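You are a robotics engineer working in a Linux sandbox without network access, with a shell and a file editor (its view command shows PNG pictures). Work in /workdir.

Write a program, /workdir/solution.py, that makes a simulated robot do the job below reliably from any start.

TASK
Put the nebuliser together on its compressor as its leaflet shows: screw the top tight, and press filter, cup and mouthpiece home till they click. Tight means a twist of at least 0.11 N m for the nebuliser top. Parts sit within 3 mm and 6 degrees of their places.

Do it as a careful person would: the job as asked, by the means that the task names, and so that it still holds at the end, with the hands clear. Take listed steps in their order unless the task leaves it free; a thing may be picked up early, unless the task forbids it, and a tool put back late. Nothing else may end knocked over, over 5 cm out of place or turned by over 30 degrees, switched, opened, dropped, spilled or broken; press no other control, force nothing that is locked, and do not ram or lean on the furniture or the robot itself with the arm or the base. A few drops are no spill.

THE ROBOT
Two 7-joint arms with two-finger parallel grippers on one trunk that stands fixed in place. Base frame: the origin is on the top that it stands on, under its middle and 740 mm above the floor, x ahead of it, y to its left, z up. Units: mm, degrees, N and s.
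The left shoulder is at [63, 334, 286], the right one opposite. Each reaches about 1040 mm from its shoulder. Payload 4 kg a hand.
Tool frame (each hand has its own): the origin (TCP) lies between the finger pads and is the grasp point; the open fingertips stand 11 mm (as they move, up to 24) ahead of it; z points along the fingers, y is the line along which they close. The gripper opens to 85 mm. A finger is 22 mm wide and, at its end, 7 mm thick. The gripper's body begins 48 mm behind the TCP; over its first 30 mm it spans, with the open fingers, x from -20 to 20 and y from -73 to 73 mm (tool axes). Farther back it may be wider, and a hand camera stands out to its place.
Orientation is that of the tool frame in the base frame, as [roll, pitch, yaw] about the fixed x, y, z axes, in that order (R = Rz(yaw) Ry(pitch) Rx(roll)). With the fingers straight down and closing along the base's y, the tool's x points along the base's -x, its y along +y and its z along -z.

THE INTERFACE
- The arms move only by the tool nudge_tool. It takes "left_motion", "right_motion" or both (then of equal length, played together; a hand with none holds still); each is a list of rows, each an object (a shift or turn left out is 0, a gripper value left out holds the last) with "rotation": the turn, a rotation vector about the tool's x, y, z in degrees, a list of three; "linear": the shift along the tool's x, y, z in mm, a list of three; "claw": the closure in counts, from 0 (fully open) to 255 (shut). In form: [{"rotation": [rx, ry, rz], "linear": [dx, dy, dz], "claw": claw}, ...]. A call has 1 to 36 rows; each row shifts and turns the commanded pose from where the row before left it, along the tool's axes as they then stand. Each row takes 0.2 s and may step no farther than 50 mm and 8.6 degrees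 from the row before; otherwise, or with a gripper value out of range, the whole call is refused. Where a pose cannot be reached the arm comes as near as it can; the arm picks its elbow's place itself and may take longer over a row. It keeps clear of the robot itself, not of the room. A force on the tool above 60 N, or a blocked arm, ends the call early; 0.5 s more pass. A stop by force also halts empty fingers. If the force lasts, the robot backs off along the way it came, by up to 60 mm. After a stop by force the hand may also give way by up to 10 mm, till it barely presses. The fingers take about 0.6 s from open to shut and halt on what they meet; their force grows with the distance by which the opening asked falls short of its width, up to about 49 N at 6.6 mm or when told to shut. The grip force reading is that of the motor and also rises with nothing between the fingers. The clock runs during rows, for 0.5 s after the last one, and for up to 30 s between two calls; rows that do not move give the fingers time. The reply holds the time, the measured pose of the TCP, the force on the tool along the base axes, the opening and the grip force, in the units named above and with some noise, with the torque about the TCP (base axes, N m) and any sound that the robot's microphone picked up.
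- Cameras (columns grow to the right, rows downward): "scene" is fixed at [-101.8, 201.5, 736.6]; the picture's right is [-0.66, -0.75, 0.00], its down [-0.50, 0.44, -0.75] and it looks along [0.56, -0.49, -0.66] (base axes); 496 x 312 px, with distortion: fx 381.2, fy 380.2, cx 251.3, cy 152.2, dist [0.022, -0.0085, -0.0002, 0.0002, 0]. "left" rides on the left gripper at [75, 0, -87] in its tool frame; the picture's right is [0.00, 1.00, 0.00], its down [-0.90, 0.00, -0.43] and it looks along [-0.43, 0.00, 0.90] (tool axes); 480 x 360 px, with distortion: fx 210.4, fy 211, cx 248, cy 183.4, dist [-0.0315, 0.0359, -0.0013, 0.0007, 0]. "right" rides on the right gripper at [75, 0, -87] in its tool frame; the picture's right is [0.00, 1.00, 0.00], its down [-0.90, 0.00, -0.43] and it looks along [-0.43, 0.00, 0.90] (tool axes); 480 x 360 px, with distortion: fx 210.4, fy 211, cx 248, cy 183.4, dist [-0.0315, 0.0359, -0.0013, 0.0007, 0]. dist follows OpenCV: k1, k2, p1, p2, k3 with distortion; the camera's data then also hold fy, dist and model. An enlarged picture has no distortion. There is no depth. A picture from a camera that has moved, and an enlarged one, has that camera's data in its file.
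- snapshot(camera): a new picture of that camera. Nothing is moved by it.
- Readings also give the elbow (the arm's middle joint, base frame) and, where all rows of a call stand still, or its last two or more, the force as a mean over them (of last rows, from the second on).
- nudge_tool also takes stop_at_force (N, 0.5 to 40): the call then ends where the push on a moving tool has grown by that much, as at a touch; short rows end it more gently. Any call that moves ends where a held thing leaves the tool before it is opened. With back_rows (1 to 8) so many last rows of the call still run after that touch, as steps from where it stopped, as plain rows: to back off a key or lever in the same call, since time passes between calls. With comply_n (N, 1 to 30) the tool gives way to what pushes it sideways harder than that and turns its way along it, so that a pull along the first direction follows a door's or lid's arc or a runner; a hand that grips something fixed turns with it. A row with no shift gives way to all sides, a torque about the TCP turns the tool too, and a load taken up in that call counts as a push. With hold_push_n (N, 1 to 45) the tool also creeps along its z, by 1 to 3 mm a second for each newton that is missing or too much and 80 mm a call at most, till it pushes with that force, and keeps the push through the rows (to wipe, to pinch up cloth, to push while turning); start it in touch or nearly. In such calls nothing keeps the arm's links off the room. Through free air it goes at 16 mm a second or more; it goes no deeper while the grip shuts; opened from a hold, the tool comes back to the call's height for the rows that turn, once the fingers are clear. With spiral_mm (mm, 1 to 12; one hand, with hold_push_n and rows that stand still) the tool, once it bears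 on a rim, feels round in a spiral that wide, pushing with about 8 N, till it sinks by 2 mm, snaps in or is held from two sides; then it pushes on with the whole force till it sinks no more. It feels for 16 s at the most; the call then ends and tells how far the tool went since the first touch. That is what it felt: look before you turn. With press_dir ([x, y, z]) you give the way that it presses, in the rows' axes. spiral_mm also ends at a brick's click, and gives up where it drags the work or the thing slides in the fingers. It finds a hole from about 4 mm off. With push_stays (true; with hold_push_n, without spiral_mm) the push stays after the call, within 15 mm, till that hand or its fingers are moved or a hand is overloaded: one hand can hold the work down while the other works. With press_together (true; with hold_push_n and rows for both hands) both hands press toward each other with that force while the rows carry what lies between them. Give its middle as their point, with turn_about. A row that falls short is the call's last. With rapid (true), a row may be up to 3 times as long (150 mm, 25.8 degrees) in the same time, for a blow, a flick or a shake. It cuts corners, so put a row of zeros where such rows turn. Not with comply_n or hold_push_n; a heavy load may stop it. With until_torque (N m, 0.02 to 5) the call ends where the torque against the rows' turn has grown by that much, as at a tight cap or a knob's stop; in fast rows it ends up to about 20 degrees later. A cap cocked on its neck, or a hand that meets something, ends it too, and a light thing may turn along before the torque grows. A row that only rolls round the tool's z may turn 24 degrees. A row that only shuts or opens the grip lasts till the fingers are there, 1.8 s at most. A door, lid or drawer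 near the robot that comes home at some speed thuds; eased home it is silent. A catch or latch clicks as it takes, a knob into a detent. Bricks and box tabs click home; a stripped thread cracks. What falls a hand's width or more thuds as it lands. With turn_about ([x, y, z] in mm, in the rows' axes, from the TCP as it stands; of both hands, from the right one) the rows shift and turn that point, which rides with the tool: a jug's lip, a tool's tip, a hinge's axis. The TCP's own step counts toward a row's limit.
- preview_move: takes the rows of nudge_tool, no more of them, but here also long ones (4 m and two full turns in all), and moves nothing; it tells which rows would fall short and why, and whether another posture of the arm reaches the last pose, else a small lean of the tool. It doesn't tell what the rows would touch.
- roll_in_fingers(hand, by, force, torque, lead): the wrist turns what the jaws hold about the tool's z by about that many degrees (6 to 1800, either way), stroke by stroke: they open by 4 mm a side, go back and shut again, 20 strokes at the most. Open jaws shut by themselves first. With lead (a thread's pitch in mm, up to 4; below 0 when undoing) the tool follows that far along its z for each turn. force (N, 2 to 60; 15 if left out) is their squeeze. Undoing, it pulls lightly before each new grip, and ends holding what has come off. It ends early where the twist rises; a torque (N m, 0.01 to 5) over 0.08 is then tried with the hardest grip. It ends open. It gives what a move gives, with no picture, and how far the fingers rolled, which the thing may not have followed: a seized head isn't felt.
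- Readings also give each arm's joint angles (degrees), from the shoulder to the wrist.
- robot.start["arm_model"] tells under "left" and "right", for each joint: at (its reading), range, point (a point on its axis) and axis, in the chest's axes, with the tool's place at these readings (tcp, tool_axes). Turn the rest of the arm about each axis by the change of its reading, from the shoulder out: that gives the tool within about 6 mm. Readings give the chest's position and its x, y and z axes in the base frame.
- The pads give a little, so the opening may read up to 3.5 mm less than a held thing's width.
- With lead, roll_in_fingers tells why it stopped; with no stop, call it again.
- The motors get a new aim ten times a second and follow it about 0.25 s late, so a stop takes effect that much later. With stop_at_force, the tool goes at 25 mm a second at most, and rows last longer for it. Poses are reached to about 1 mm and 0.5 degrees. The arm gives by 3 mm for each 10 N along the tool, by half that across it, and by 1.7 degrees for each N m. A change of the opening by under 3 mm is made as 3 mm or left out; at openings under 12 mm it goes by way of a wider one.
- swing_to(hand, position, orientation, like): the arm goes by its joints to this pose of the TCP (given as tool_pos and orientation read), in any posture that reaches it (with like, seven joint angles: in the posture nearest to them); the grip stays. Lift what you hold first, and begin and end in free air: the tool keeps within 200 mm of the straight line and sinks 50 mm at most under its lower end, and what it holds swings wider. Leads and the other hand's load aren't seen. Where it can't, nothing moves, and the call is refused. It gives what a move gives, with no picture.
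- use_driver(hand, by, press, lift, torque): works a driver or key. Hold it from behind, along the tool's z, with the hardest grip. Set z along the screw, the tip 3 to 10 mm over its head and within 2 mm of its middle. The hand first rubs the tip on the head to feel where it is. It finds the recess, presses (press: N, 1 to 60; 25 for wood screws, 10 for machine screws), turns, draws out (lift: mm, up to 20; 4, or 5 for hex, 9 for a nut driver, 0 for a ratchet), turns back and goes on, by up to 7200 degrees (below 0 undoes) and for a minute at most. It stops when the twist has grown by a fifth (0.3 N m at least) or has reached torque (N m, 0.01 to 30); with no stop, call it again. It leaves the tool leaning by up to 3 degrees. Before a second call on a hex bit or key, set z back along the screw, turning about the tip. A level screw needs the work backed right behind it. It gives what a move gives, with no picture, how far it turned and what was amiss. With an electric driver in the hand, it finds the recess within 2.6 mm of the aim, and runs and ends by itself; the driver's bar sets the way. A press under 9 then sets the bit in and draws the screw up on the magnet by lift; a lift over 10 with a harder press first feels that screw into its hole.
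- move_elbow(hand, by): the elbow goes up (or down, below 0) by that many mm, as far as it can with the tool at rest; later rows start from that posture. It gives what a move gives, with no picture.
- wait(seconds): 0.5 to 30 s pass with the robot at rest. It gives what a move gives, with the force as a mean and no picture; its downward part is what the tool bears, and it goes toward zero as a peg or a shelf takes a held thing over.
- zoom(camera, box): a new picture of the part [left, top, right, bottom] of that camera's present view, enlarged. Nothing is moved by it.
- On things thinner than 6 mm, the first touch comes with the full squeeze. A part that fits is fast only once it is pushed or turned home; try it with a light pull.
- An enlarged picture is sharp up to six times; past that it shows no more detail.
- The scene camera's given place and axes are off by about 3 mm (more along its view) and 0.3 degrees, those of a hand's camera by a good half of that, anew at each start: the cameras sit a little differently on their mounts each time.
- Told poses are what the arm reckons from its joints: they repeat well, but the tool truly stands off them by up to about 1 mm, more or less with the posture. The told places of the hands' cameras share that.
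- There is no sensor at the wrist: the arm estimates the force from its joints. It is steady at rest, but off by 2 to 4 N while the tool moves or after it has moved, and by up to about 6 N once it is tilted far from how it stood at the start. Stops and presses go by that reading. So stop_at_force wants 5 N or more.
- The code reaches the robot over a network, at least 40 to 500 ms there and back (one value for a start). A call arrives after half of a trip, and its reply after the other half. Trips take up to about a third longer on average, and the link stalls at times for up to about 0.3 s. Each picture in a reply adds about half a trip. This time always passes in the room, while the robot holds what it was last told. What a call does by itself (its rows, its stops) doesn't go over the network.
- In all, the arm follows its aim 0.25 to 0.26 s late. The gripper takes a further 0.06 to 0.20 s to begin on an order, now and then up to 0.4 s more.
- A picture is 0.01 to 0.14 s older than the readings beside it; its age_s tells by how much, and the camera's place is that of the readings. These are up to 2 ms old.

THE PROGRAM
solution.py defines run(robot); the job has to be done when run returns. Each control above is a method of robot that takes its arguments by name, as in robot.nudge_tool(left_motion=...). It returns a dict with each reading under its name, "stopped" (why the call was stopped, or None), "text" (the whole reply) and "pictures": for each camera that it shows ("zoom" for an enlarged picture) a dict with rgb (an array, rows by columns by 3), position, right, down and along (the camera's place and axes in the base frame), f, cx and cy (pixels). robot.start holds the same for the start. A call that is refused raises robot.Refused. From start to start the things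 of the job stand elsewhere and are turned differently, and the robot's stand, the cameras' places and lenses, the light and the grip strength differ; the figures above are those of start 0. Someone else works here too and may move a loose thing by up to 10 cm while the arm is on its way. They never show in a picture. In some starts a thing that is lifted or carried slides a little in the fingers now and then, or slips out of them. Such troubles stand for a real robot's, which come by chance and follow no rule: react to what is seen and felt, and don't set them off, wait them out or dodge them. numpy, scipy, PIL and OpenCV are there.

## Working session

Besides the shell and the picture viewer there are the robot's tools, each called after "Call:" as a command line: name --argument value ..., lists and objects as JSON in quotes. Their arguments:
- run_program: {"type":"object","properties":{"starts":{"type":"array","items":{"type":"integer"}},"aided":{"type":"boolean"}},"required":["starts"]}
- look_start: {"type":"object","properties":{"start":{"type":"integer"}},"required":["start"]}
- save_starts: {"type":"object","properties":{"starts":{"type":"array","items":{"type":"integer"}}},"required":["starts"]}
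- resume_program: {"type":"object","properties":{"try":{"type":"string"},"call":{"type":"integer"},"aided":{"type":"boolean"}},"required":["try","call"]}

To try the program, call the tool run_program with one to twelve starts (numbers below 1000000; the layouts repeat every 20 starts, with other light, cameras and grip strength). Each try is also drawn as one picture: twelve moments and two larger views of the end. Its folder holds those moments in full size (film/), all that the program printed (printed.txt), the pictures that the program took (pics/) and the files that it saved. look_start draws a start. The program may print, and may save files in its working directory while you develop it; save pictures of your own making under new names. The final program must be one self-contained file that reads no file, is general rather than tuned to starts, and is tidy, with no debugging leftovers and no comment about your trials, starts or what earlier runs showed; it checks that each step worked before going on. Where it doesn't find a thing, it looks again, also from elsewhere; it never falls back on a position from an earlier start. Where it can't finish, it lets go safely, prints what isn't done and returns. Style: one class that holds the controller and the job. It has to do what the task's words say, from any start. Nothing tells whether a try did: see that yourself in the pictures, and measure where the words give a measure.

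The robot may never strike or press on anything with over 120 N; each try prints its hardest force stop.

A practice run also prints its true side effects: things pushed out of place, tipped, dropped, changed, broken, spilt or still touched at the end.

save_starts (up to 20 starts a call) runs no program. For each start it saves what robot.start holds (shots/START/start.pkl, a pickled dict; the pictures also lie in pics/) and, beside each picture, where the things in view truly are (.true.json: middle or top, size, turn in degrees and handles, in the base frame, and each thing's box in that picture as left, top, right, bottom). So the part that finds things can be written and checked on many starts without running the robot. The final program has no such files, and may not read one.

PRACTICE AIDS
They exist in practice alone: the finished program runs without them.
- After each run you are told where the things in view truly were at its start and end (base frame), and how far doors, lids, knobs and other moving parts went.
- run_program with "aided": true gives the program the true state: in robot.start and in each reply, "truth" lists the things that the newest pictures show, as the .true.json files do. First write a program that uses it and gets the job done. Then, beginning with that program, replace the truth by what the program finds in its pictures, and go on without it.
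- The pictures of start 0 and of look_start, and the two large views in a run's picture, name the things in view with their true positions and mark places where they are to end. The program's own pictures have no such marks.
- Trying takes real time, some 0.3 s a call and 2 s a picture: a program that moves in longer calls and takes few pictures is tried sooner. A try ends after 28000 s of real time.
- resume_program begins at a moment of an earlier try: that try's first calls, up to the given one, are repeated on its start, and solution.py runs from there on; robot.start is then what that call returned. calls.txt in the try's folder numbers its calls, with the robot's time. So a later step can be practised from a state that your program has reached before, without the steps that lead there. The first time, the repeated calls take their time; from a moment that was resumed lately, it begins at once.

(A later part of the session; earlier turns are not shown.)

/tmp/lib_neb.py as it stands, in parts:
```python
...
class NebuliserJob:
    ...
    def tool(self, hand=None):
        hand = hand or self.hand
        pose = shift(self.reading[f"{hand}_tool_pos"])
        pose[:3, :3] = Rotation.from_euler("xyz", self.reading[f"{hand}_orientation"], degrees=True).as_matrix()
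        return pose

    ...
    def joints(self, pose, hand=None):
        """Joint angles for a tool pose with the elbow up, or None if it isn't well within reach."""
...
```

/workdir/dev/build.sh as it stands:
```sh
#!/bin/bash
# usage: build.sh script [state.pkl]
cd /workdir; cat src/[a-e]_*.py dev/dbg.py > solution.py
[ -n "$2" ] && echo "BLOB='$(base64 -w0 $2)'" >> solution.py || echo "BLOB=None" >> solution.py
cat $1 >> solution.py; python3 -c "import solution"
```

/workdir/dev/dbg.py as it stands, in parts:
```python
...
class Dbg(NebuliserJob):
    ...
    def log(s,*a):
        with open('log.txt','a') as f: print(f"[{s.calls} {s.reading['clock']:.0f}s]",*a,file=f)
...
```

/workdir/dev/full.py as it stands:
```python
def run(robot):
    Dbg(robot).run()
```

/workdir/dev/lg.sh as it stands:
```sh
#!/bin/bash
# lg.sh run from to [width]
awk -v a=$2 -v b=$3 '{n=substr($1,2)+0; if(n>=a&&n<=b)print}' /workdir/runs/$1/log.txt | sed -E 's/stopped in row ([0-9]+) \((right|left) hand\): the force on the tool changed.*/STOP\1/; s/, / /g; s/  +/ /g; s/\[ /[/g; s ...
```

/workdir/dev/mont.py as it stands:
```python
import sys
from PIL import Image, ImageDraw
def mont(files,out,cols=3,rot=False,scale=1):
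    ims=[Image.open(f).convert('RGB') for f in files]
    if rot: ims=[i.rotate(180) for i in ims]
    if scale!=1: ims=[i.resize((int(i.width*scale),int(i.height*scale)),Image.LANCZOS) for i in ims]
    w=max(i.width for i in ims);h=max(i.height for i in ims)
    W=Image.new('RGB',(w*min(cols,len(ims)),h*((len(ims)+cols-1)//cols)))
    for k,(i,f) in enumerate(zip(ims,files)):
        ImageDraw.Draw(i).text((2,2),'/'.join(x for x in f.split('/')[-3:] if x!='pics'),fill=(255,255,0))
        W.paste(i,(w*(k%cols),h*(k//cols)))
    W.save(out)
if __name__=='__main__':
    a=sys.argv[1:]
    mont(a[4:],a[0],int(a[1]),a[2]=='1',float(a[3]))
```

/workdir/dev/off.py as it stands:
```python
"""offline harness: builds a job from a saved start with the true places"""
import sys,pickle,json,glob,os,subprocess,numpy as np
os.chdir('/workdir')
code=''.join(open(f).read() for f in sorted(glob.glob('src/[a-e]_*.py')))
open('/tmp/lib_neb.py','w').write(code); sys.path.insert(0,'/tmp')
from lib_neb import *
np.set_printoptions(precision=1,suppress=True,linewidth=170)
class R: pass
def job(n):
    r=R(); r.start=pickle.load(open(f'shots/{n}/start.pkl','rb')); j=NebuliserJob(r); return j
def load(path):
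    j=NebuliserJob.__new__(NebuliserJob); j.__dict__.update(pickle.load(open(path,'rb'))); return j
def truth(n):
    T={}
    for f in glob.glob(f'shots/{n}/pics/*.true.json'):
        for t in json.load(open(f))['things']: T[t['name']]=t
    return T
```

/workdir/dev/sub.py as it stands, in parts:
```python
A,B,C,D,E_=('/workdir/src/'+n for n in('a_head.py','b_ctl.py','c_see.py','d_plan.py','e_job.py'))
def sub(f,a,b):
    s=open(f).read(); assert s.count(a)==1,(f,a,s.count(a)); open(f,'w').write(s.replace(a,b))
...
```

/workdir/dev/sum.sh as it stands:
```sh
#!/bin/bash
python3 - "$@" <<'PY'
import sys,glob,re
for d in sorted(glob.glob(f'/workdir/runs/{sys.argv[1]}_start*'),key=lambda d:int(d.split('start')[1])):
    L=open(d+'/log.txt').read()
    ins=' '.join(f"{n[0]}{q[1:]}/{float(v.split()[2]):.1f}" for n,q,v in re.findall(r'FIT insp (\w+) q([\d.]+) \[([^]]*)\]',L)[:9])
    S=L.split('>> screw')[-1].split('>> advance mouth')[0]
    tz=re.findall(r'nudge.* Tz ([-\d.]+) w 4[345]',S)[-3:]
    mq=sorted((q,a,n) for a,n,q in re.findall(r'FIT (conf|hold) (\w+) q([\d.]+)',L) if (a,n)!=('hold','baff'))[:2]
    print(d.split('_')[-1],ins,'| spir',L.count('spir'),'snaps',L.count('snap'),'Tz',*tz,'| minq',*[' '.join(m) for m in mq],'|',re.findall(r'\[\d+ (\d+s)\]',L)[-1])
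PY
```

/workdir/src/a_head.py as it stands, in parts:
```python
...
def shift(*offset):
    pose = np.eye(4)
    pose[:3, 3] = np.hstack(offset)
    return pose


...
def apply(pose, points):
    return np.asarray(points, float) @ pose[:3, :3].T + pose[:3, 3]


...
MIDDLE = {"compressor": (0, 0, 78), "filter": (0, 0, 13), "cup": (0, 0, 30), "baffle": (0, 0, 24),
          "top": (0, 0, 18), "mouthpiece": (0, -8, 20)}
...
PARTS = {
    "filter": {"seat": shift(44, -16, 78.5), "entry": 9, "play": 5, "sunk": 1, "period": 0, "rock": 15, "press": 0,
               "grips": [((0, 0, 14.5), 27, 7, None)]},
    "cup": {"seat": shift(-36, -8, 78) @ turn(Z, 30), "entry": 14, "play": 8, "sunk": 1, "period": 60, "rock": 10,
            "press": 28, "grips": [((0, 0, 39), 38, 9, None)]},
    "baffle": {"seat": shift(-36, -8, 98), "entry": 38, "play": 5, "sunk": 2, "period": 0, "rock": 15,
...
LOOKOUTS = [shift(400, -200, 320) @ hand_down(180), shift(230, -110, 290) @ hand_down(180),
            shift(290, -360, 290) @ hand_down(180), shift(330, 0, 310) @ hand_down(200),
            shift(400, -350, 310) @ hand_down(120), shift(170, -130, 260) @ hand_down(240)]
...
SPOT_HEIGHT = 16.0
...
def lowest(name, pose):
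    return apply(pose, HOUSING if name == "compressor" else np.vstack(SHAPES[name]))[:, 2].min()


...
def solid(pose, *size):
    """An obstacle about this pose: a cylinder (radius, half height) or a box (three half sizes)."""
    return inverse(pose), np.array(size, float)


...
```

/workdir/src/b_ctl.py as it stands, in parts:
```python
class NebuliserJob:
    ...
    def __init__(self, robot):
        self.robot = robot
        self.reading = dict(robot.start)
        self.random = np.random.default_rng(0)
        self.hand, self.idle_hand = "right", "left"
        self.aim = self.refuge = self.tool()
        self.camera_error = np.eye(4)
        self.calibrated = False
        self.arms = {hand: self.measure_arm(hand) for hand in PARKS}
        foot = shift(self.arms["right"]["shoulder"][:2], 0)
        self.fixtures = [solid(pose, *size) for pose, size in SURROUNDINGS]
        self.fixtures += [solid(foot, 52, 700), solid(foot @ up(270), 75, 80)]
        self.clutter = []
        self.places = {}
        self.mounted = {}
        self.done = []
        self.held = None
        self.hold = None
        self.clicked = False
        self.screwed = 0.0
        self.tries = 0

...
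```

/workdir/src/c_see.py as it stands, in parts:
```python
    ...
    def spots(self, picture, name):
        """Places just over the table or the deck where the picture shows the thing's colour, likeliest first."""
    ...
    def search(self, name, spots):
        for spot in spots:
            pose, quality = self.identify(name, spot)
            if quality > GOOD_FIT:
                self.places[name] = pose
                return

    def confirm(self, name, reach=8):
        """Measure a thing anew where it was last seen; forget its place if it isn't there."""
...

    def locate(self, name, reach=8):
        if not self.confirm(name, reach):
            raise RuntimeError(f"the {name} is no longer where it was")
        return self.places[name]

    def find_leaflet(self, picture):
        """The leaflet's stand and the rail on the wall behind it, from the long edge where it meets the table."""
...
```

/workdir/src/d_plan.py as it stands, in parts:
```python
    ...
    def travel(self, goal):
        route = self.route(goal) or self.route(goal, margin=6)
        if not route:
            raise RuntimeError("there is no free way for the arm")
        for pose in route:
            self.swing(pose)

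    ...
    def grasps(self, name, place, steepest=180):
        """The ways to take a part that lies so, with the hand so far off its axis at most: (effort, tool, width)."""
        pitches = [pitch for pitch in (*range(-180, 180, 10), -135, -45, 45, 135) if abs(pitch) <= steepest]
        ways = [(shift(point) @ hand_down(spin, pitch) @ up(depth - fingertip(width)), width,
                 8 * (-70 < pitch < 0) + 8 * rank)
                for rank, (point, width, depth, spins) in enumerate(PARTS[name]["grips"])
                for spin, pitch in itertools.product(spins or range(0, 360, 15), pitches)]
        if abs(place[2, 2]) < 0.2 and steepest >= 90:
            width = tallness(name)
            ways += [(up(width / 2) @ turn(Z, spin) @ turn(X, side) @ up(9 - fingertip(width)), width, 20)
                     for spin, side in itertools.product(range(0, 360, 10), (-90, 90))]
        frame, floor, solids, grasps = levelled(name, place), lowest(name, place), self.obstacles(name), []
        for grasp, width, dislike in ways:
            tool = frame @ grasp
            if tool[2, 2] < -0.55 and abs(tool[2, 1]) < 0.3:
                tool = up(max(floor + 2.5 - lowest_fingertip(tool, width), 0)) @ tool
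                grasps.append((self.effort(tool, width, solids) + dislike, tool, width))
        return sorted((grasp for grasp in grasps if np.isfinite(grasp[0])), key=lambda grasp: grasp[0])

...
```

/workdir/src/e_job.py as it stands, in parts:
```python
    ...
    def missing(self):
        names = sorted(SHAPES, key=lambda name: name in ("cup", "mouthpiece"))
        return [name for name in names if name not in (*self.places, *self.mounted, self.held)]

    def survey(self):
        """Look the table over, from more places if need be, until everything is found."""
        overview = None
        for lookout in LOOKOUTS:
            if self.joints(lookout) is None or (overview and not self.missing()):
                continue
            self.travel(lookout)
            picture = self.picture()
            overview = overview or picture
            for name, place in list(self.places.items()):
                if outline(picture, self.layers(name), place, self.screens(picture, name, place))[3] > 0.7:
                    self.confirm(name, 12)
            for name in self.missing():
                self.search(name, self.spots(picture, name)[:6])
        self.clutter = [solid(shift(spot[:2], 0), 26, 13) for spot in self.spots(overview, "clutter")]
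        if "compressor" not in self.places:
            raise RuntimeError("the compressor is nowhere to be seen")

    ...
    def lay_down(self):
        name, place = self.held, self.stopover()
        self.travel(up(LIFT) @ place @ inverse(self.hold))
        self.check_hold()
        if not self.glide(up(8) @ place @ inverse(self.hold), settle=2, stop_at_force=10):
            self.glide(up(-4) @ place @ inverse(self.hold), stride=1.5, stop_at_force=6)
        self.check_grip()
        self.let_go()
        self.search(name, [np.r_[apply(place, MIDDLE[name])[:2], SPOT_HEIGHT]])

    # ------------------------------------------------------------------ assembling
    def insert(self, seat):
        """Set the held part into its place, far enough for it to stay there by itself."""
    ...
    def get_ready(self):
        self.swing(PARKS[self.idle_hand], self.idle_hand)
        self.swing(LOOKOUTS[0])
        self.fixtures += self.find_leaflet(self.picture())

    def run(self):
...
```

View /workdir/view/a.png

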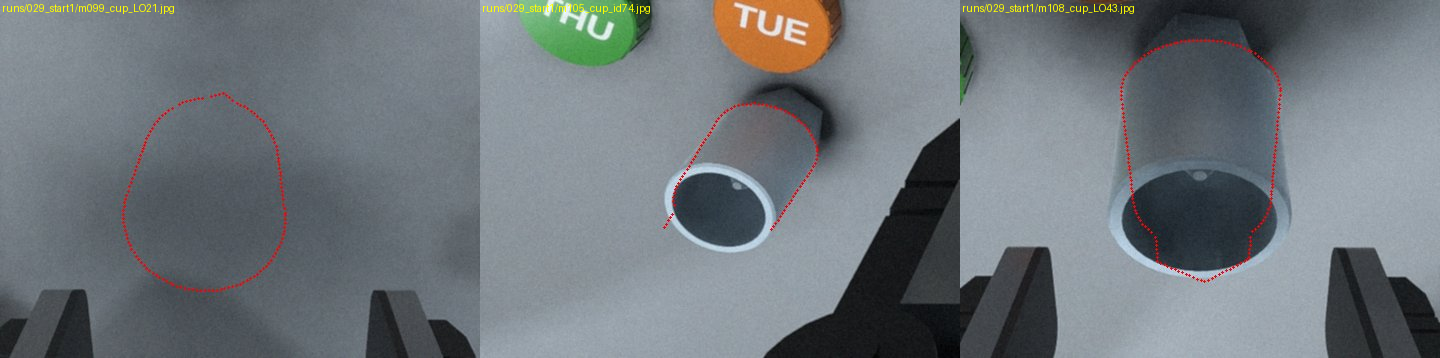

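```bash
cd /workdir && cat dev/sub.py; python3 - <<'E'
import sys; sys.path.insert(0,'dev')
from sub import *
sub(C,'''    def locate(self, name, reach=8):
        if not self.confirm(name, reach):
            raise RuntimeError(f"the {name} is no longer where it was")
        return self.places[name]
''','''    def search_near(self, name, place):
        self.search(name, [np.r_[apply(place, MIDDLE[name])[:2], lowest(name, place) + SPOT_HEIGHT]])

    def locate(self, name, reach=8):
        place = self.places[name]
        if self.confirm(name, reach):
            return self.places[name]
        if name in PARTS:
            self.search_near(name, place)
        raise RuntimeError(f"the {name} is no longer where it was")
''')
sub(E_,'''        self.search(name, [np.r_[apply(place, MIDDLE[name])[:2], SPOT_HEIGHT]])
''','''        self.search_near(name, place)
''')
sub(E_,'''        """Look the table over, from more places if need be, until everything is found."""
        overview = None
        for lookout in LOOKOUTS:
            if self.joints(lookout) is None or (overview and not self.missing()):
                continue
            self.travel(lookout)
            picture = self.picture()
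            overview = overview or picture
''','''        """Look the table over until everything is found; after several fruitless tries, begin from elsewhere."""
        for count, index in enumerate(np.roll(range(len(LOOKOUTS)), min(3 - self.tries, 0))):
            if self.joints(LOOKOUTS[index]) is None or (count and not self.missing()):
                continue
            self.travel(LOOKOUTS[index])
            picture = self.picture()
            if index == 0:
                self.overview = picture
''')
sub(E_,'self.spots(overview, "clutter")','self.spots(self.overview, "clutter")')
sub(E_,'''        self.fixtures += self.find_leaflet(self.picture())
''','''        self.overview = self.picture()
        self.fixtures += self.find_leaflet(self.overview)
''')
sub(B,'''        self.clutter = []
''','''        self.overview = None
        self.clutter = []
''')
sub(D,'abs(tool[2, 1]) < 0.3:','abs(tool[2, 1]) < min(width / 80, 0.3):')
E
dev/lg.sh 029_start42 235 300 150 | grep -E ">>|->|!!|ID"
```

```text
A,B,C,D,E_=('/workdir/src/'+n for n in('a_head.py','b_ctl.py','c_see.py','d_plan.py','e_job.py'))
def sub(f,a,b):
    s=open(f).read(); assert s.count(a)==1,(f,a,s.count(a)); open(f,'w').write(s.replace(a,b))
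def between(f,a,b,new):
    s=open(f).read(); i=s.index(a); k=s.index(b,i) if b else len(s); open(f,'w').write(s[:i]+new+s[k:])
[235] ID baffle q0.82 [420.2 -20.1 10.1] tilt 98
[235] >> advance baffle
[235] >> survey
[240] >> best_grasp baffle
[240] -> lean 38 w 12 cpu 0.2 [69. 50. -0. 105. 55. 48. 34.]
[240] >> pick baffle
[251] >> lay_down
[251] >> stopover
[251] -> [160. -20. 0.] tilt 0 cpu 1.1
[262] ID baffle q0.97 [159.3 -21.4 24. ] tilt 0
[262] >> advance baffle
[262] >> survey
[268] >> best_grasp baffle
[268] -> lean 0 w 12 cpu 2.8 [72. 27. -0. 128. 0. 25. -72.]
[268] >> pick baffle
[279] >> insert
[296] >> advance top
[296] >> survey
[300] >> best_grasp top
[300] -> lean 20 w 45 cpu 1.0 [11. 35. -0. 141. -22. 24. -4.]
[300] >> pick top
```

```bash
cd /workdir && python3 - <<'E'
import sys; sys.path.insert(0,'dev')
from sub import *
sub(E_,'''        self.overview = self.picture()
        self.fixtures += self.find_leaflet(self.overview)
''','''        self.fixtures += self.find_leaflet(self.picture())
''')
sub(E_,'''        self.clutter = [solid(shift(spot[:2], 0), 26, 13) for spot in self.spots(self.overview, "clutter")]
''','''        if self.overview:
            self.clutter = [solid(shift(spot[:2], 0), 26, 13) for spot in self.spots(self.overview, "clutter")]
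''')
E
dev/build.sh dev/full.py && echo ok
```

```text
ok
```

Call:
run_program --starts '[1,42,44,45,46,49,50,52,53,55]' --aided true

```text
start 1: the program ran to its end; ended at 542 s after 361 calls; force stops 0; side effects: none; picture: runs/030_start1/film.png
truly, at the start (base frame, mm): nebuliser compressor middle [356.0, -196.0, 46.0], turned 30.0 degrees; green baffle middle [203.0, -327.0, 28.0], turned 86.0 degrees; yellow air filter middle [424.0, -373.0, 11.0], turned -34.0 degrees; medicine cup middle [149.0, -76.0, 19.0], turned -90.0 degrees; nebuliser top middle [183.0, -186.0, 23.0], turned 21.0 degrees; white mouthpiece middle [223.0, -110.0, 13.0], turned 88.0 degrees; yellow pot lid middle [400.0, 7.0, 6.0], turned -65.0 degrees; teal pot lid middle [469.0, 83.0, 6.0], turned -54.0 degrees; red pot lid middle [398.0, 82.0, 6.0], turned -76.0 degrees; blue pot lid middle [323.0, 8.0, 6.0], turned -87.0 degrees; purple pot lid middle [322.0, 81.0, 6.0], turned -98.0 degrees; nebuliser leaflet middle [612.0, -285.0, 133.0], turned -91.0 degrees; orange pot lid middle [254.0, 9.0, 6.0], turned -109.0 degrees; green pot lid middle [256.0, 80.0, 6.0], turned -120.0 degrees
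truly, at the end (base frame, mm): nebuliser compressor middle [358.0, -197.0, 46.0], turned 27.0 degrees; yellow air filter middle [404.0, -191.0, 89.0], turned -2.0 degrees; medicine cup middle [329.0, -220.0, 107.0], turned -33.0 degrees; nebuliser top middle [329.0, -220.0, 147.0], turned 108.0 degrees; white mouthpiece middle [335.0, -232.0, 169.0], turned 27.0 degrees; nebuliser leaflet middle [612.0, -285.0, 133.0], turned -91.0 degrees; yellow pot lid middle [400.0, 7.0, 6.0], turned -65.0 degrees; blue pot lid middle [323.0, 8.0, 6.0], turned -87.0 degrees; orange pot lid middle [254.0, 9.0, 6.0], turned -109.0 degrees; carousel base middle [358.0, 240.0, 41.0], turned -90.0 degrees; red pot lid middle [398.0, 82.0, 6.0], turned -76.0 degrees; teal pot lid middle [469.0, 83.0, 6.0], turned -54.0 degrees; purple pot lid middle [322.0, 81.0, 6.0], turned -98.0 degrees; carousel leaflet middle [627.0, 280.0, 133.0], turned -90.0 degrees; green pot lid middle [256.0, 80.0, 6.0], turned -120.0 degrees; grey locking disc middle [318.0, 580.0, 9.0], turned -90.0 degrees
[39] Setback: the filter has slipped out of the hand.
(cup) (mou) The nebuliser is put together.

start 42: the program ran to its end; ended at 678 s after 375 calls; force stops 0; side effects: none; picture: runs/030_start42/film.png
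truly, at the start (base frame, mm): nebuliser compressor middle [360.0, -162.0, 46.0], turned 139.0 degrees; green baffle middle [293.0, -12.0, 28.0], turned -161.0 degrees; yellow air filter middle [254.0, -370.0, 11.0], turned 117.0 degrees; medicine cup middle [195.0, -113.0, 19.0], turned -146.0 degrees; nebuliser top middle [210.0, -250.0, 23.0], turned 50.0 degrees; white mouthpiece middle [353.0, -379.0, 13.0], turned 137.0 degrees; nebuliser leaflet middle [577.0, -210.0, 133.0], turned -90.0 degrees; yellow pot lid middle [350.0, 57.0, 6.0], turned -65.0 degrees; teal pot lid middle [419.0, 133.0, 6.0], turned -54.0 degrees; red pot lid middle [348.0, 132.0, 6.0], turned -76.0 degrees; blue pot lid middle [273.0, 58.0, 6.0], turned -87.0 degrees
truly, at the end (base frame, mm): nebuliser compressor middle [361.0, -161.0, 46.0], turned 136.0 degrees; green baffle middle [392.0, -180.0, 126.0], turned 163.0 degrees; yellow air filter middle [340.0, -118.0, 89.0], turned 155.0 degrees; medicine cup middle [392.0, -180.0, 107.0], turned 136.0 degrees; nebuliser top middle [392.0, -180.0, 147.0], turned -94.0 degrees; white mouthpiece middle [402.0, -170.0, 169.0], turned 135.0 degrees; nebuliser leaflet middle [577.0, -210.0, 133.0], turned -90.0 degrees; carousel leaflet middle [577.0, 330.0, 133.0], turned -90.0 degrees; carousel base middle [308.0, 290.0, 41.0], turned -90.0 degrees; yellow pot lid middle [350.0, 57.0, 6.0], turned -65.0 degrees; blue pot lid middle [273.0, 58.0, 6.0], turned -87.0 degrees
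(cup) [105] Setback: the cup is no longer where it was.
(mou) The nebuliser is put together.

start 44: the program ran to its end; ended at 622 s after 406 calls; force stops 0; side effects: none; picture: runs/030_start44/film.png
truly, at the start (base frame, mm): nebuliser compressor middle [407.0, -98.0, 46.0], turned 154.0 degrees; green baffle middle [268.0, -40.0, 28.0], turned -52.0 degrees; yellow air filter middle [249.0, -110.0, 11.0], turned 12.0 degrees; medicine cup middle [309.0, -267.0, 19.0], turned -87.0 degrees; nebuliser top middle [444.0, -234.0, 23.0], turned 125.0 degrees; white mouthpiece middle [191.0, -69.0, 13.0], turned 106.0 degrees; nebuliser leaflet middle [629.0, -146.0, 133.0], turned -91.0 degrees; yellow pot lid middle [400.0, 107.0, 6.0], turned -65.0 degrees; teal pot lid middle [469.0, 183.0, 6.0], turned -54.0 degrees; red pot lid middle [398.0, 182.0, 6.0], turned -76.0 degrees; blue pot lid middle [323.0, 108.0, 6.0], turned -87.0 degrees; purple pot lid middle [322.0, 181.0, 6.0], turned -98.0 degrees; orange pot lid middle [254.0, 109.0, 6.0], turned -109.0 degrees; carousel leaflet middle [627.0, 380.0, 133.0], turned -90.0 degrees; green pot lid middle [256.0, 180.0, 6.0], turned -120.0 degrees
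truly, at the end (base frame, mm): nebuliser compressor middle [403.0, -40.0, 46.0], turned 153.0 degrees; yellow air filter middle [371.0, -6.0, 89.0], turned 44.0 degrees; medicine cup middle [438.0, -50.0, 107.0], turned -28.0 degrees; nebuliser top middle [438.0, -50.0, 147.0], turned -42.0 degrees; white mouthpiece middle [445.0, -38.0, 170.0], turned 152.0 degrees; nebuliser leaflet middle [629.0, -146.0, 133.0], turned -91.0 degrees; carousel base middle [358.0, 340.0, 41.0], turned -90.0 degrees; carousel leaflet middle [627.0, 380.0, 133.0], turned -90.0 degrees; yellow pot lid middle [400.0, 107.0, 6.0], turned -65.0 degrees; purple pot lid middle [322.0, 181.0, 6.0], turned -98.0 degrees; red pot lid middle [398.0, 182.0, 6.0], turned -76.0 degrees; blue pot lid middle [323.0, 108.0, 6.0], turned -87.0 degrees; green pot lid middle [256.0, 180.0, 6.0], turned -120.0 degrees
[43] Setback: the compressor is no longer where it was.
(cup) (mou) [323] Setback: the mouthpiece has slipped out of the hand.
(mou) [350] Setback: the mouthpiece has slipped out of the hand.
The nebuliser is put together.

start 45: the program ran to its end; ended at 681 s after 414 calls; force stops 0; side effects: none; picture: runs/030_start45/film.png
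truly, at the start (base frame, mm): nebuliser compressor middle [323.0, -256.0, 46.0], turned -89.0 degrees; green baffle middle [179.0, -305.0, 28.0], turned 127.0 degrees; yellow air filter middle [188.0, -135.0, 11.0], turned -19.0 degrees; medicine cup middle [199.0, -32.0, 19.0], turned -124.0 degrees; nebuliser top middle [310.0, -92.0, 23.0], turned 74.0 degrees; white mouthpiece middle [203.0, -384.0, 13.0], turned -118.0 degrees; nebuliser leaflet middle [549.0, -226.0, 133.0], turned -90.0 degrees; teal pot lid middle [419.0, 133.0, 6.0], turned -54.0 degrees; yellow pot lid middle [350.0, 57.0, 6.0], turned -65.0 degrees; red pot lid middle [348.0, 132.0, 6.0], turned -76.0 degrees; blue pot lid middle [273.0, 58.0, 6.0], turned -87.0 degrees; carousel leaflet middle [577.0, 330.0, 133.0], turned -90.0 degrees; purple pot lid middle [272.0, 131.0, 6.0], turned -98.0 degrees
truly, at the end (base frame, mm): nebuliser compressor middle [321.0, -257.0, 46.0], turned -92.0 degrees; yellow air filter middle [304.0, -300.0, 89.0], turned -96.0 degrees; medicine cup middle [314.0, -220.0, 107.0], turned 147.0 degrees; nebuliser top middle [314.0, -220.0, 147.0], turned -138.0 degrees; white mouthpiece middle [301.0, -220.0, 170.0], turned -92.0 degrees; nebuliser leaflet middle [549.0, -226.0, 133.0], turned -90.0 degrees; yellow pot lid middle [350.0, 57.0, 6.0], turned -65.0 degrees; blue pot lid middle [273.0, 58.0, 6.0], turned -87.0 degrees
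(cup) (hands changed)
(mou) (mou) The nebuliser is put together.

start 46: the program ran to its end; ended at 710 s after 422 calls; force stops 0; side effects: none; picture: runs/030_start46/film.png
truly, at the start (base frame, mm): nebuliser compressor middle [305.0, -91.0, 46.0], turned -9.0 degrees; green baffle middle [203.0, -252.0, 28.0], turned -132.0 degrees; yellow air filter middle [382.0, -258.0, 11.0], turned 121.0 degrees; medicine cup middle [244.0, -393.0, 19.0], turned 40.0 degrees; nebuliser top middle [167.0, -387.0, 23.0], turned 112.0 degrees; white mouthpiece middle [298.0, -215.0, 13.0], turned 100.0 degrees; nebuliser leaflet middle [537.0, -141.0, 133.0], turned -90.0 degrees; teal pot lid middle [419.0, 133.0, 6.0], turned -54.0 degrees; yellow pot lid middle [350.0, 57.0, 6.0], turned -65.0 degrees; red pot lid middle [348.0, 132.0, 6.0], turned -76.0 degrees; blue pot lid middle [273.0, 58.0, 6.0], turned -87.0 degrees; carousel leaflet middle [577.0, 330.0, 133.0], turned -90.0 degrees
truly, at the end (base frame, mm): nebuliser compressor middle [305.0, -91.0, 46.0], turned -11.0 degrees; yellow air filter middle [345.0, -115.0, 89.0], turned 126.0 degrees; medicine cup middle [268.0, -92.0, 107.0], turned 109.0 degrees; nebuliser top middle [268.0, -92.0, 147.0], turned 11.0 degrees; white mouthpiece middle [265.0, -106.0, 169.0], turned -10.0 degrees; nebuliser leaflet middle [537.0, -141.0, 133.0], turned -90.0 degrees; carousel leaflet middle [577.0, 330.0, 133.0], turned -90.0 degrees; carousel base middle [308.0, 290.0, 41.0], turned -90.0 degrees; yellow pot lid middle [350.0, 57.0, 6.0], turned -65.0 degrees; blue pot lid middle [273.0, 58.0, 6.0], turned -87.0 degrees
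(cup) [100] Setback: the cup has slipped out of the hand.
(cup) (mou) (mou) [373] Setback: the mouthpiece has slipped out of the hand.
The nebuliser is put together.

start 49: the program ran to its end; ended at 582 s after 450 calls; force stops 0; side effects: none; picture: runs/030_start49/film.png
truly, at the start (base frame, mm): nebuliser compressor middle [374.0, -94.0, 46.0], turned -80.0 degrees; green baffle middle [364.0, -287.0, 28.0], turned 105.0 degrees; yellow air filter middle [266.0, -217.0, 11.0], turned -167.0 degrees; medicine cup middle [173.0, -354.0, 19.0], turned -12.0 degrees; nebuliser top middle [166.0, -289.0, 23.0], turned 100.0 degrees; white mouthpiece middle [203.0, -141.0, 13.0], turned 89.0 degrees; nebuliser leaflet middle [571.0, -211.0, 133.0], turned -92.0 degrees; yellow pot lid middle [350.0, 57.0, 6.0], turned -65.0 degrees; teal pot lid middle [419.0, 133.0, 6.0], turned -54.0 degrees; blue pot lid middle [273.0, 58.0, 6.0], turned -87.0 degrees; red pot lid middle [348.0, 132.0, 6.0], turned -76.0 degrees
truly, at the end (base frame, mm): nebuliser compressor middle [372.0, -94.0, 46.0], turned -84.0 degrees; green baffle middle [360.0, -60.0, 126.0], turned 142.0 degrees; yellow air filter middle [361.0, -140.0, 89.0], turned -147.0 degrees; medicine cup middle [360.0, -59.0, 107.0], turned -23.0 degrees; nebuliser top middle [360.0, -59.0, 147.0], turned -59.0 degrees; white mouthpiece middle [346.0, -61.0, 169.0], turned -83.0 degrees; nebuliser leaflet middle [571.0, -211.0, 133.0], turned -92.0 degrees; carousel leaflet middle [577.0, 330.0, 133.0], turned -90.0 degrees; carousel base middle [308.0, 290.0, 41.0], turned -90.0 degrees; yellow pot lid middle [350.0, 57.0, 6.0], turned -65.0 degrees; blue pot lid middle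 [273.0, 58.0, 6.0], turned -87.0 degrees
(cup) (cup) (mou) [367] Setback: the mouthpiece has slipped out of the hand.
(mou) The nebuliser is put together.

start 50: the program ran to its end; ended at 598 s after 387 calls; force stops 0; side effects: none; picture: runs/030_start50/film.png
truly, at the start (base frame, mm): nebuliser compressor middle [438.0, -154.0, 46.0], turned -90.0 degrees; green baffle middle [301.0, -23.0, 28.0], turned 91.0 degrees; yellow air filter middle [409.0, -319.0, 11.0], turned 71.0 degrees; medicine cup middle [292.0, -222.0, 19.0], turned -33.0 degrees; nebuliser top middle [240.0, -348.0, 23.0], turned 9.0 degrees; white mouthpiece middle [247.0, -117.0, 13.0], turned -126.0 degrees; nebuliser leaflet middle [621.0, -233.0, 133.0], turned -89.0 degrees; yellow pot lid middle [400.0, 57.0, 6.0], turned -65.0 degrees; blue pot lid middle [323.0, 58.0, 6.0], turned -87.0 degrees; teal pot lid middle [469.0, 133.0, 6.0], turned -54.0 degrees; red pot lid middle [398.0, 132.0, 6.0], turned -76.0 degrees; purple pot lid middle [322.0, 131.0, 6.0], turned -98.0 degrees; orange pot lid middle [254.0, 59.0, 6.0], turned -109.0 degrees
truly, at the end (base frame, mm): nebuliser compressor middle [436.0, -154.0, 46.0], turned -93.0 degrees; green baffle middle [430.0, -118.0, 126.0], turned 73.0 degrees; yellow air filter middle [418.0, -197.0, 89.0], turned 38.0 degrees; medicine cup middle [430.0, -117.0, 107.0], turned -33.0 degrees; nebuliser top middle [430.0, -117.0, 147.0], turned -143.0 degrees; white mouthpiece middle [417.0, -117.0, 169.0], turned -93.0 degrees; nebuliser leaflet middle [621.0, -233.0, 133.0], turned -89.0 degrees; carousel base middle [358.0, 290.0, 41.0], turned -90.0 degrees; yellow pot lid middle [400.0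, 57.0, 6.0], turned -65.0 degrees; blue pot lid middle [323.0, 58.0, 6.0], turned -87.0 degrees; orange pot lid middle [254.0, 59.0, 6.0], turned -109.0 degrees; carousel leaflet middle [627.0, 330.0, 133.0], turned -90.0 degrees
(cup) (cup) (mou) [332] Setback: the mouthpiece is no longer where it was.
The nebuliser is put together.

start 52: the program ran to its end; ended at 755 s after 477 calls; force stops 0; side effects: none; picture: runs/030_start52/film.png
truly, at the start (base frame, mm): nebuliser compressor middle [256.0, -78.0, 46.0], turned 4.0 degrees; green baffle middle [263.0, 33.0, 28.0], turned 56.0 degrees; yellow air filter middle [106.0, -176.0, 11.0], turned -85.0 degrees; medicine cup middle [169.0, -243.0, 19.0], turned -13.0 degrees; nebuliser top middle [106.0, -111.0, 23.0], turned -132.0 degrees; white mouthpiece middle [338.0, -252.0, 13.0], turned 170.0 degrees; nebuliser leaflet middle [520.0, -140.0, 133.0], turned -86.0 degrees; teal pot lid middle [369.0, 183.0, 6.0], turned -54.0 degrees; yellow pot lid middle [300.0, 107.0, 6.0], turned -65.0 degrees
truly, at the end (base frame, mm): nebuliser compressor middle [257.0, -78.0, 46.0], turned 3.0 degrees; yellow air filter middle [301.0, -92.0, 89.0], turned -112.0 degrees; medicine cup middle [221.0, -87.0, 107.0], turned 3.0 degrees; nebuliser top middle [221.0, -87.0, 147.0], turned 21.0 degrees; white mouthpiece middle [333.0, -256.0, 13.0], turned 172.0 degrees; nebuliser leaflet middle [520.0, -140.0, 133.0], turned -86.0 degrees; carousel leaflet middle [527.0, 380.0, 133.0], turned -90.0 degrees; carousel base middle [258.0, 340.0, 41.0], turned -90.0 degrees; red pot lid middle [298.0, 182.0, 6.0], turned -76.0 degrees; teal pot lid middle [369.0, 183.0, 6.0], turned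 -54.0 degrees; yellow pot lid middle [300.0, 107.0, 6.0], turned -65.0 degrees
(cup) (cup) [303] Setback: the hand met something on its way.
[313] Setback: the hand met something on its way.
[323] Setback: the hand met something on its way.
[333] Setback: the hand met something on its way.
[346] Setback: the hand met something on its way.
[357] Setback: the hand met something on its way.
[368] Setback: the hand met something on its way.
[380] Setback: the hand met something on its way.
[391] Setback: the hand met something on its way.
[401] Setback: the hand met something on its way.
[414] Setback: the hand met something on its way.
[427] Setback: the hand met something on its way.
[440] Setback: the hand met something on its way.
[452] Setback: the hand met something on its way.
[463] Setback: the hand met something on its way.
[474] Setback: the hand met something on its way.
Not done: mouthpiece.

start 53: the program ran to its end; ended at 460 s after 350 calls; force stops 0; side effects: none; picture: runs/030_start53/film.png
truly, at the start (base frame, mm): nebuliser compressor middle [408.0, -230.0, 46.0], turned 98.0 degrees; green baffle middle [296.0, -199.0, 28.0], turned -32.0 degrees; yellow air filter middle [441.0, -19.0, 11.0], turned -70.0 degrees; medicine cup middle [198.0, -339.0, 19.0], turned 163.0 degrees; nebuliser top middle [189.0, -118.0, 23.0], turned -91.0 degrees; white mouthpiece middle [278.0, -13.0, 13.0], turned -8.0 degrees; nebuliser leaflet middle [616.0, -133.0, 133.0], turned -91.0 degrees; yellow pot lid middle [400.0, 107.0, 6.0], turned -65.0 degrees; blue pot lid middle [323.0, 108.0, 6.0], turned -87.0 degrees; teal pot lid middle [469.0, 183.0, 6.0], turned -54.0 degrees; red pot lid middle [398.0, 182.0, 6.0], turned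 -76.0 degrees; orange pot lid middle [254.0, 109.0, 6.0], turned -109.0 degrees
truly, at the end (base frame, mm): nebuliser compressor middle [408.0, -230.0, 46.0], turned 98.0 degrees; green baffle middle [421.0, -265.0, 126.0], turned -54.0 degrees; yellow air filter middle [418.0, -185.0, 89.0], turned -77.0 degrees; medicine cup middle [421.0, -265.0, 107.0], turned 97.0 degrees; nebuliser top middle [421.0, -265.0, 147.0], turned 27.0 degrees; white mouthpiece middle [435.0, -263.0, 169.0], turned 98.0 degrees; nebuliser leaflet middle [616.0, -133.0, 133.0], turned -91.0 degrees; carousel base middle [358.0, 340.0, 41.0], turned -90.0 degrees; carousel leaflet middle [627.0, 380.0, 133.0], turned -90.0 degrees; yellow pot lid middle [400.0, 107.0, 6.0], turned -65.0 degrees; purple pot lid middle [322.0, 181.0, 6.0], turned -98.0 degrees; red pot lid middle [398.0, 182.0, 6.0], turned -76.0 degrees; blue pot lid middle [323.0, 108.0, 6.0], turned -87.0 degrees; green pot lid middle [256.0, 180.0, 6.0], turned -120.0 degrees
(cup) (mou) The nebuliser is put together.

start 55: the program ran to its end; ended at 691 s after 441 calls; force stops 0; side effects: none; picture: runs/030_start55/film.png
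truly, at the start (base frame, mm): nebuliser compressor middle [297.0, -281.0, 46.0], turned -89.0 degrees; green baffle middle [328.0, -160.0, 28.0], turned 16.0 degrees; yellow air filter middle [367.0, -28.0, 11.0], turned -140.0 degrees; medicine cup middle [99.0, -90.0, 19.0], turned -14.0 degrees; nebuliser top middle [240.0, -6.0, 23.0], turned 100.0 degrees; white mouthpiece middle [194.0, -149.0, 13.0], turned 146.0 degrees; nebuliser leaflet middle [512.0, -117.0, 133.0], turned -92.0 degrees; yellow pot lid middle [300.0, 107.0, 6.0], turned -65.0 degrees
truly, at the end (base frame, mm): nebuliser compressor middle [294.0, -281.0, 46.0], turned -94.0 degrees; green baffle middle [288.0, -245.0, 126.0], turned -64.0 degrees; yellow air filter middle [275.0, -324.0, 89.0], turned 177.0 degrees; medicine cup middle [289.0, -245.0, 107.0], turned -94.0 degrees; nebuliser top middle [289.0, -245.0, 147.0], turned -129.0 degrees; white mouthpiece middle [275.0, -244.0, 169.0], turned -94.0 degrees; nebuliser leaflet middle [512.0, -117.0, 133.0], turned -92.0 degrees; carousel leaflet middle [527.0, 380.0, 133.0], turned -90.0 degrees; carousel base middle [258.0, 340.0, 41.0], turned -90.0 degrees; red pot lid middle [298.0, 182.0, 6.0], turned -76.0 degrees; teal pot lid middle [369.0, 183.0, 6.0], turned -54.0 degrees; yellow pot lid middle [300.0, 107.0, 6.0], turned -65.0 degrees
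(hands changed)
(hands changed)
(cup) [131] Setback: the cup has slipped out of the hand.
(cup) (cup) (mou) The nebuliser is put together.
```

```bash
cd /workdir && dev/sum.sh 030; dev/lg.sh 030_start52 292 315 230; ls runs/030_start52 | grep -E "^m(29[89]|30[0-9])"; ls runs/030_start52/film
```

```text
start1 f.83/2.5 c.93/1.5 b.73/1.1 t.92/4.4 t.90/-0.1 m.66/4.7 | spir 0 snaps 3 Tz 0.25 0.75 0.62 | minq 0.66 conf comp 0.68 conf comp | 542s
start42 f.73/1.5 c.90/0.9 b.83/2.4 t.92/5.1 t.91/0.6 m.79/4.7 | spir 1 snaps 3 Tz 0.13 0.81 0.83 | minq 0.57 conf comp 0.58 conf comp | 678s
start44 f.83/2.5 c.93/1.4 b.82/1.7 t.92/4.9 t.92/0.4 m.85/5.5 | spir 0 snaps 3 Tz 0.19 0.96 0.93 | minq 0.66 hold mout 0.69 conf comp | 622s
start45 f.72/1.5 c.95/1.2 b.69/2.8 t.91/4.6 t.93/0.0 m.88/5.7 | spir 0 snaps 3 Tz 0.08 0.66 0.57 | minq 0.67 conf comp 0.69 conf comp | 680s
start46 f.74/2.2 c.96/1.1 b.96/1.9 t.92/4.7 t.93/0.4 m.82/5.1 | spir 0 snaps 3 Tz 0.29 0.58 0.9 | minq 0.67 conf mout 0.73 hold mout | 710s
start49 f.82/1.6 c.94/1.6 b.87/1.5 t.93/4.5 t.92/0.1 m.83/5.2 | spir 1 snaps 3 Tz 0.35 1.1 0.83 | minq 0.70 conf comp 0.70 hold cup | 582s
start50 f.82/2.0 c.95/1.5 b.82/1.7 t.92/4.5 t.92/0.5 m.78/4.9 | spir 0 snaps 3 Tz 0.29 0.7 0.83 | minq 0.56 conf mout 0.71 conf cup | 598s
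start52 f.71/1.0 c.91/1.6 b.95/2.0 t.92/4.4 t.93/0.1 | spir 0 snaps 2 Tz 0.11 0.61 0.86 | minq 0.52 conf mout 0.53 conf mout | 755s
start53 f.83/2.2 c.90/1.2 b.83/2.0 t.92/4.0 t.91/-0.2 m.69/5.5 | spir 0 snaps 3 Tz 0.2 0.72 0.67 | minq 0.68 conf comp 0.68 conf comp | 460s
start55 f.79/2.4 c.94/1.1 b.76/2.2 t.93/4.9 t.93/0.5 m.87/4.4 | spir 0 snaps 3 Tz 0.2 0.71 0.69 | minq 0.69 hold cup 0.73 conf comp | 690s
[292] swing [221.1 -86.5 263.6] [-179.8 0.0 56.4] F [0.7 -1.2 -0.9] Tz -0.06 w 57.3 0.0 
[293] FIT conf comp q0.89 [-0.4 -0.4 -0.2] [0. 0. -0.] err [-0.4 0.4 0. ] tilt 0/0
[294] FIT insp top q0.93 [0.1 -0. 0.1] [0. -0. 0.] err [0.1 -0.1 0.1] tilt 0/0
[294] >> advance mouthpiece
[294] >> survey
[295] swing [400.2 -199.8 319.6] [179.9 0.0 -0.3] F [0.9 0.2 -0.4] Tz -0.18 w 56.8 0.0 
[297] FIT conf mout q0.96 [-0.3 -0.1 0. ] [0. 0. 0.] err [16.2 -2. 14.8] tilt 90/90
[297] >> best_grasp mouthpiece
[297] -> lean 20 w 28 cpu 0.1 [31. 38. -0. 123. 26. 35. 25.]
[297] >> pick mouthpiece
[298] nudge [400.1 -199.7 319.6] [179.9 -0.1 -0.1] F [0.8 0.2 -0.5] Tz -0.19 w 40.7 0.1 
[299] swing [355.9 -223.2 94.0] [179.8 19.9 79.8] F [-0.7 -1.0 0.6] Tz -0.08 w 40.7 0.1 
[300] FIT conf mout q0.54 [1.2 0.4 0. ] [0.1 0.2 0. ] err [17.4 -1.6 14.8] tilt 90/90
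[301] nudge stop [355.0 -234.1 61.2] [179.9 20.0 79.6] F [1.0 0.1 0.7] Tz -0.16 w 40.7 0.1 
[302] FIT conf mout q0.56 [-0.4 0.4 -0. ] [-0.1 -0.2 -0. ] err [17. -1.2 14.8] tilt 90/90
[303] nudge stop [353.9 -239.3 46.6] [180.0 20.0 79.6] F [0.1 -0.5 4.3] Tz -0.03 w 41.2 0.4 ['STOP2
[303] !! the hand met something on its way
[303] >> back_off
[304] nudge [355.3 -222.8 93.7] [179.9 19.9 79.6] F [1.0 -0.9 1.0] Tz -0.16 w 40.7 0.1 
[304] >> advance mouthpiece
[304] >> survey
[305] swing [400.3 -199.8 320.4] [-179.9 -0.2 -0.1] F [0.1 -0.2 1.8] Tz 0.04 w 40.7 0.1 
[307] FIT conf mout q0.96 [-0.7 -1.1 0. ] [-0.1 -0.3 0. ] err [16.2 -2.4 14.8] tilt 90/90
[307] >> best_grasp mouthpiece
[307] -> lean 20 w 28 cpu 0.2 [31. 38. -0. 123. 27. 35. 25.]
[307] >> pick mouthpiece
[308] nudge [400.3 -199.8 320.1] [-179.9 -0.2 0.0] F [0.0 -0.2 1.8] Tz 0.03 w 40.7 0.1 
[309] swing [355.9 -222.9 94.0] [-180.0 20.0 80.2] F [0.6 0.0 1.9] Tz -0.1 w 40.7 0.1 
[310] FIT conf mout q0.54 [1. 0.7 -0. ] [-0. -0. -0.] err [17.2 -1.7 14.8] tilt 90/90
[311] nudge stop [354.5 -234.0 61.1] [180.0 20.0 80.1] F [0.0 -0.2 1.2] Tz -0.04 w 40.7 0.1 
[312] FIT conf mout q0.53 [-0.4 0.3 -0. ] [0. 0.1 -0. ] err [16.8 -1.5 14.8] tilt 90/90
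[313] nudge stop [353.1 -240.4 46.8] [-179.9 20.0 80.0] F [1.5 1.1 2.5] Tz -0.14 w 40.7 0.1 ['STOP2
[313] !! the hand met something on its way
[313] >> back_off
[314] nudge [356.2 -222.8 93.1] [180.0 20.0 80.1] F [1.4 0.6 1.0] Tz -0.23 w 40.7 0.1 
[314] >> advance mouthpiece
[314] >> survey
[315] swing [400.3 -199.7 320.3] [179.9 -0.2 -0.1] F [-0.4 -1.9 1.3] Tz -0.03 w 40.7 0.0 
m300_mout_co54.jpg
m302_mout_co56.jpg
m307_mout_co96.jpg
00_0s.png
01_40s.png
02_65s.png
03_102s.png
04_130s.png
05_190s.png
06_238s.png
07_330s.png
08_413s.png
09_565s.png
10_661s.png
11_755s.png
```

```bash
cd /workdir && grep -E "mout|CAM" runs/030_start52/log.txt | head -20 | cut -c1-170; python3 dev/mont.py view/a.png 3 0 1 runs/030_start52/m297_mout_co96.jpg runs/030_start52/m300_mout_co54.jpg runs/030_start52/m302_mout_co56.jpg
```

```text
[14 13s]   ID mouthpiece q0.54 [ 505.8 -373.8   22.5] tilt 90
[15 13s]   ID mouthpiece q0.98 [ 355.7 -249.3   22.2] tilt 90
[27 50s] CAM [ 0.86  0.09 -0.99 -0.3   0.15  0.07]
[69 106s]   FIT conf mout q0.96 [-2.3 -2.4  0.1] [0.  0.1 0. ] err [16.5 -1.9 14.8] tilt 90/90
[91 140s]   FIT conf mout q0.96 [-0.2 -0.   0. ] [0.  0.1 0. ] err [16.3 -1.9 14.8] tilt 90/90
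[119 193s]   FIT conf mout q0.95 [ 0.3 -0.1  0. ] [0.  0.1 0. ] err [16.5 -1.9 14.8] tilt 90/90
[162 253s]   FIT conf mout q0.97 [-0.1  0.  -0. ] [-0.  -0.1  0. ] err [16.4 -1.9 14.8] tilt 90/90
[194 299s]   FIT conf mout q0.96 [ 0.1 -0.   0. ] [0.  0.1 0. ] err [16.5 -1.9 14.8] tilt 90/90
[294 447s] >> advance mouthpiece
[297 450s]   FIT conf mout q0.96 [-0.3 -0.1  0. ] [0. 0. 0.] err [16.2 -2.  14.8] tilt 90/90
[297 450s] >> best_grasp mouthpiece
[297 450s] >> pick mouthpiece
[300 456s]   FIT conf mout q0.54 [1.2 0.4 0. ] [0.1 0.2 0. ] err [17.4 -1.6 14.8] tilt 90/90
[302 459s]   FIT conf mout q0.56 [-0.4  0.4 -0. ] [-0.1 -0.2 -0. ] err [17.  -1.2 14.8] tilt 90/90
[304 463s] >> advance mouthpiece
[307 467s]   FIT conf mout q0.96 [-0.7 -1.1  0. ] [-0.1 -0.3  0. ] err [16.2 -2.4 14.8] tilt 90/90
[307 467s] >> best_grasp mouthpiece
[307 467s] >> pick mouthpiece
[310 472s]   FIT conf mout q0.54 [ 1.   0.7 -0. ] [-0. -0. -0.] err [17.2 -1.7 14.8] tilt 90/90
[312 475s]   FIT conf mout q0.53 [-0.4  0.3 -0. ] [ 0.   0.1 -0. ] err [16.8 -1.5 14.8] tilt 90/90
```

View /workdir/view/a.png

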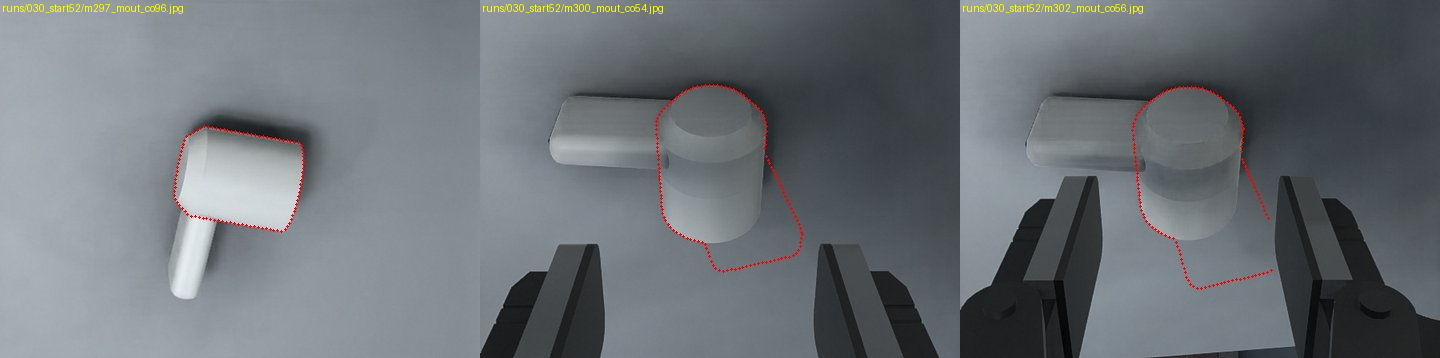

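```bash
cd /workdir && python3 - <<'E'
import re,glob,collections
import numpy as np
# distribution of quality at the first (hover) look of pick
Q=collections.defaultdict(list)
for f in glob.glob('runs/02[6-9]_*/log.txt')+glob.glob('runs/030_*/log.txt'):
    for blk in open(f).read().split('>> pick')[1:]:
        m=re.search(r'FIT (conf|LOST) (\w+) q([\d.]+).*?err \[([^]]*)\]',blk)
        if m:
            e=np.linalg.norm([float(x) for x in m.group(4).split()])
            Q[m.group(2),e<4].append(float(m.group(3)))
for k,v in sorted(Q.items()): print(k,len(v),np.percentile(v,[0,5,25,50,100]).round(2))
E
cat dev/pp.py
```

```text
('baff', np.False_) 3 [0.4  0.4  0.4  0.41 0.42]
('baff', np.True_) 54 [0.78 0.87 0.9  0.92 0.97]
('cup', np.False_) 16 [0.21 0.22 0.27 0.33 0.46]
('cup', np.True_) 128 [0.68 0.76 0.84 0.89 0.98]
('filt', np.True_) 50 [0.52 0.73 0.78 0.82 0.88]
('mout', np.False_) 18 [0.23 0.49 0.54 0.56 0.7 ]
('mout', np.True_) 137 [0.74 0.78 0.82 0.85 0.97]
('top', np.True_) 44 [0.86 0.87 0.89 0.9  0.94]
"""helpers to replay a run's zoom pictures"""
import sys; sys.path.insert(0,'/workdir/dev')
from off import *
from PIL import Image
def zooms(run):
    calls=[l.split() for l in open(f'runs/{run}/calls.txt') if l[0].isdigit()]
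    z=[int(c[0]) for c in calls if c[3].startswith('zoom')]
    fs=sorted(glob.glob(f'runs/{run}/pics/*zoom*.png'),key=lambda f:int(os.path.basename(f).split('_')[0]))
    assert len(fs)==len(z),(len(fs),len(z))
    return dict(zip(z,fs))
def state(run,call):
    fs=[f for f in sorted(glob.glob(f'runs/{run}/state*.pkl')) if int(os.path.basename(f)[5:-4])<=call]
    j=load(fs[-1]); j.robot=R(); j.robot.start=j.start0; return j
def pic(j,run,call):
    f=zooms(run)[call]; raw=json.load(open(f[:-4]+'.json')); raw['rgb']=np.array(Image.open(f).convert('RGB'))
    p=j.develop(raw); p['hand']=[]; p['load']=[]; return p
```

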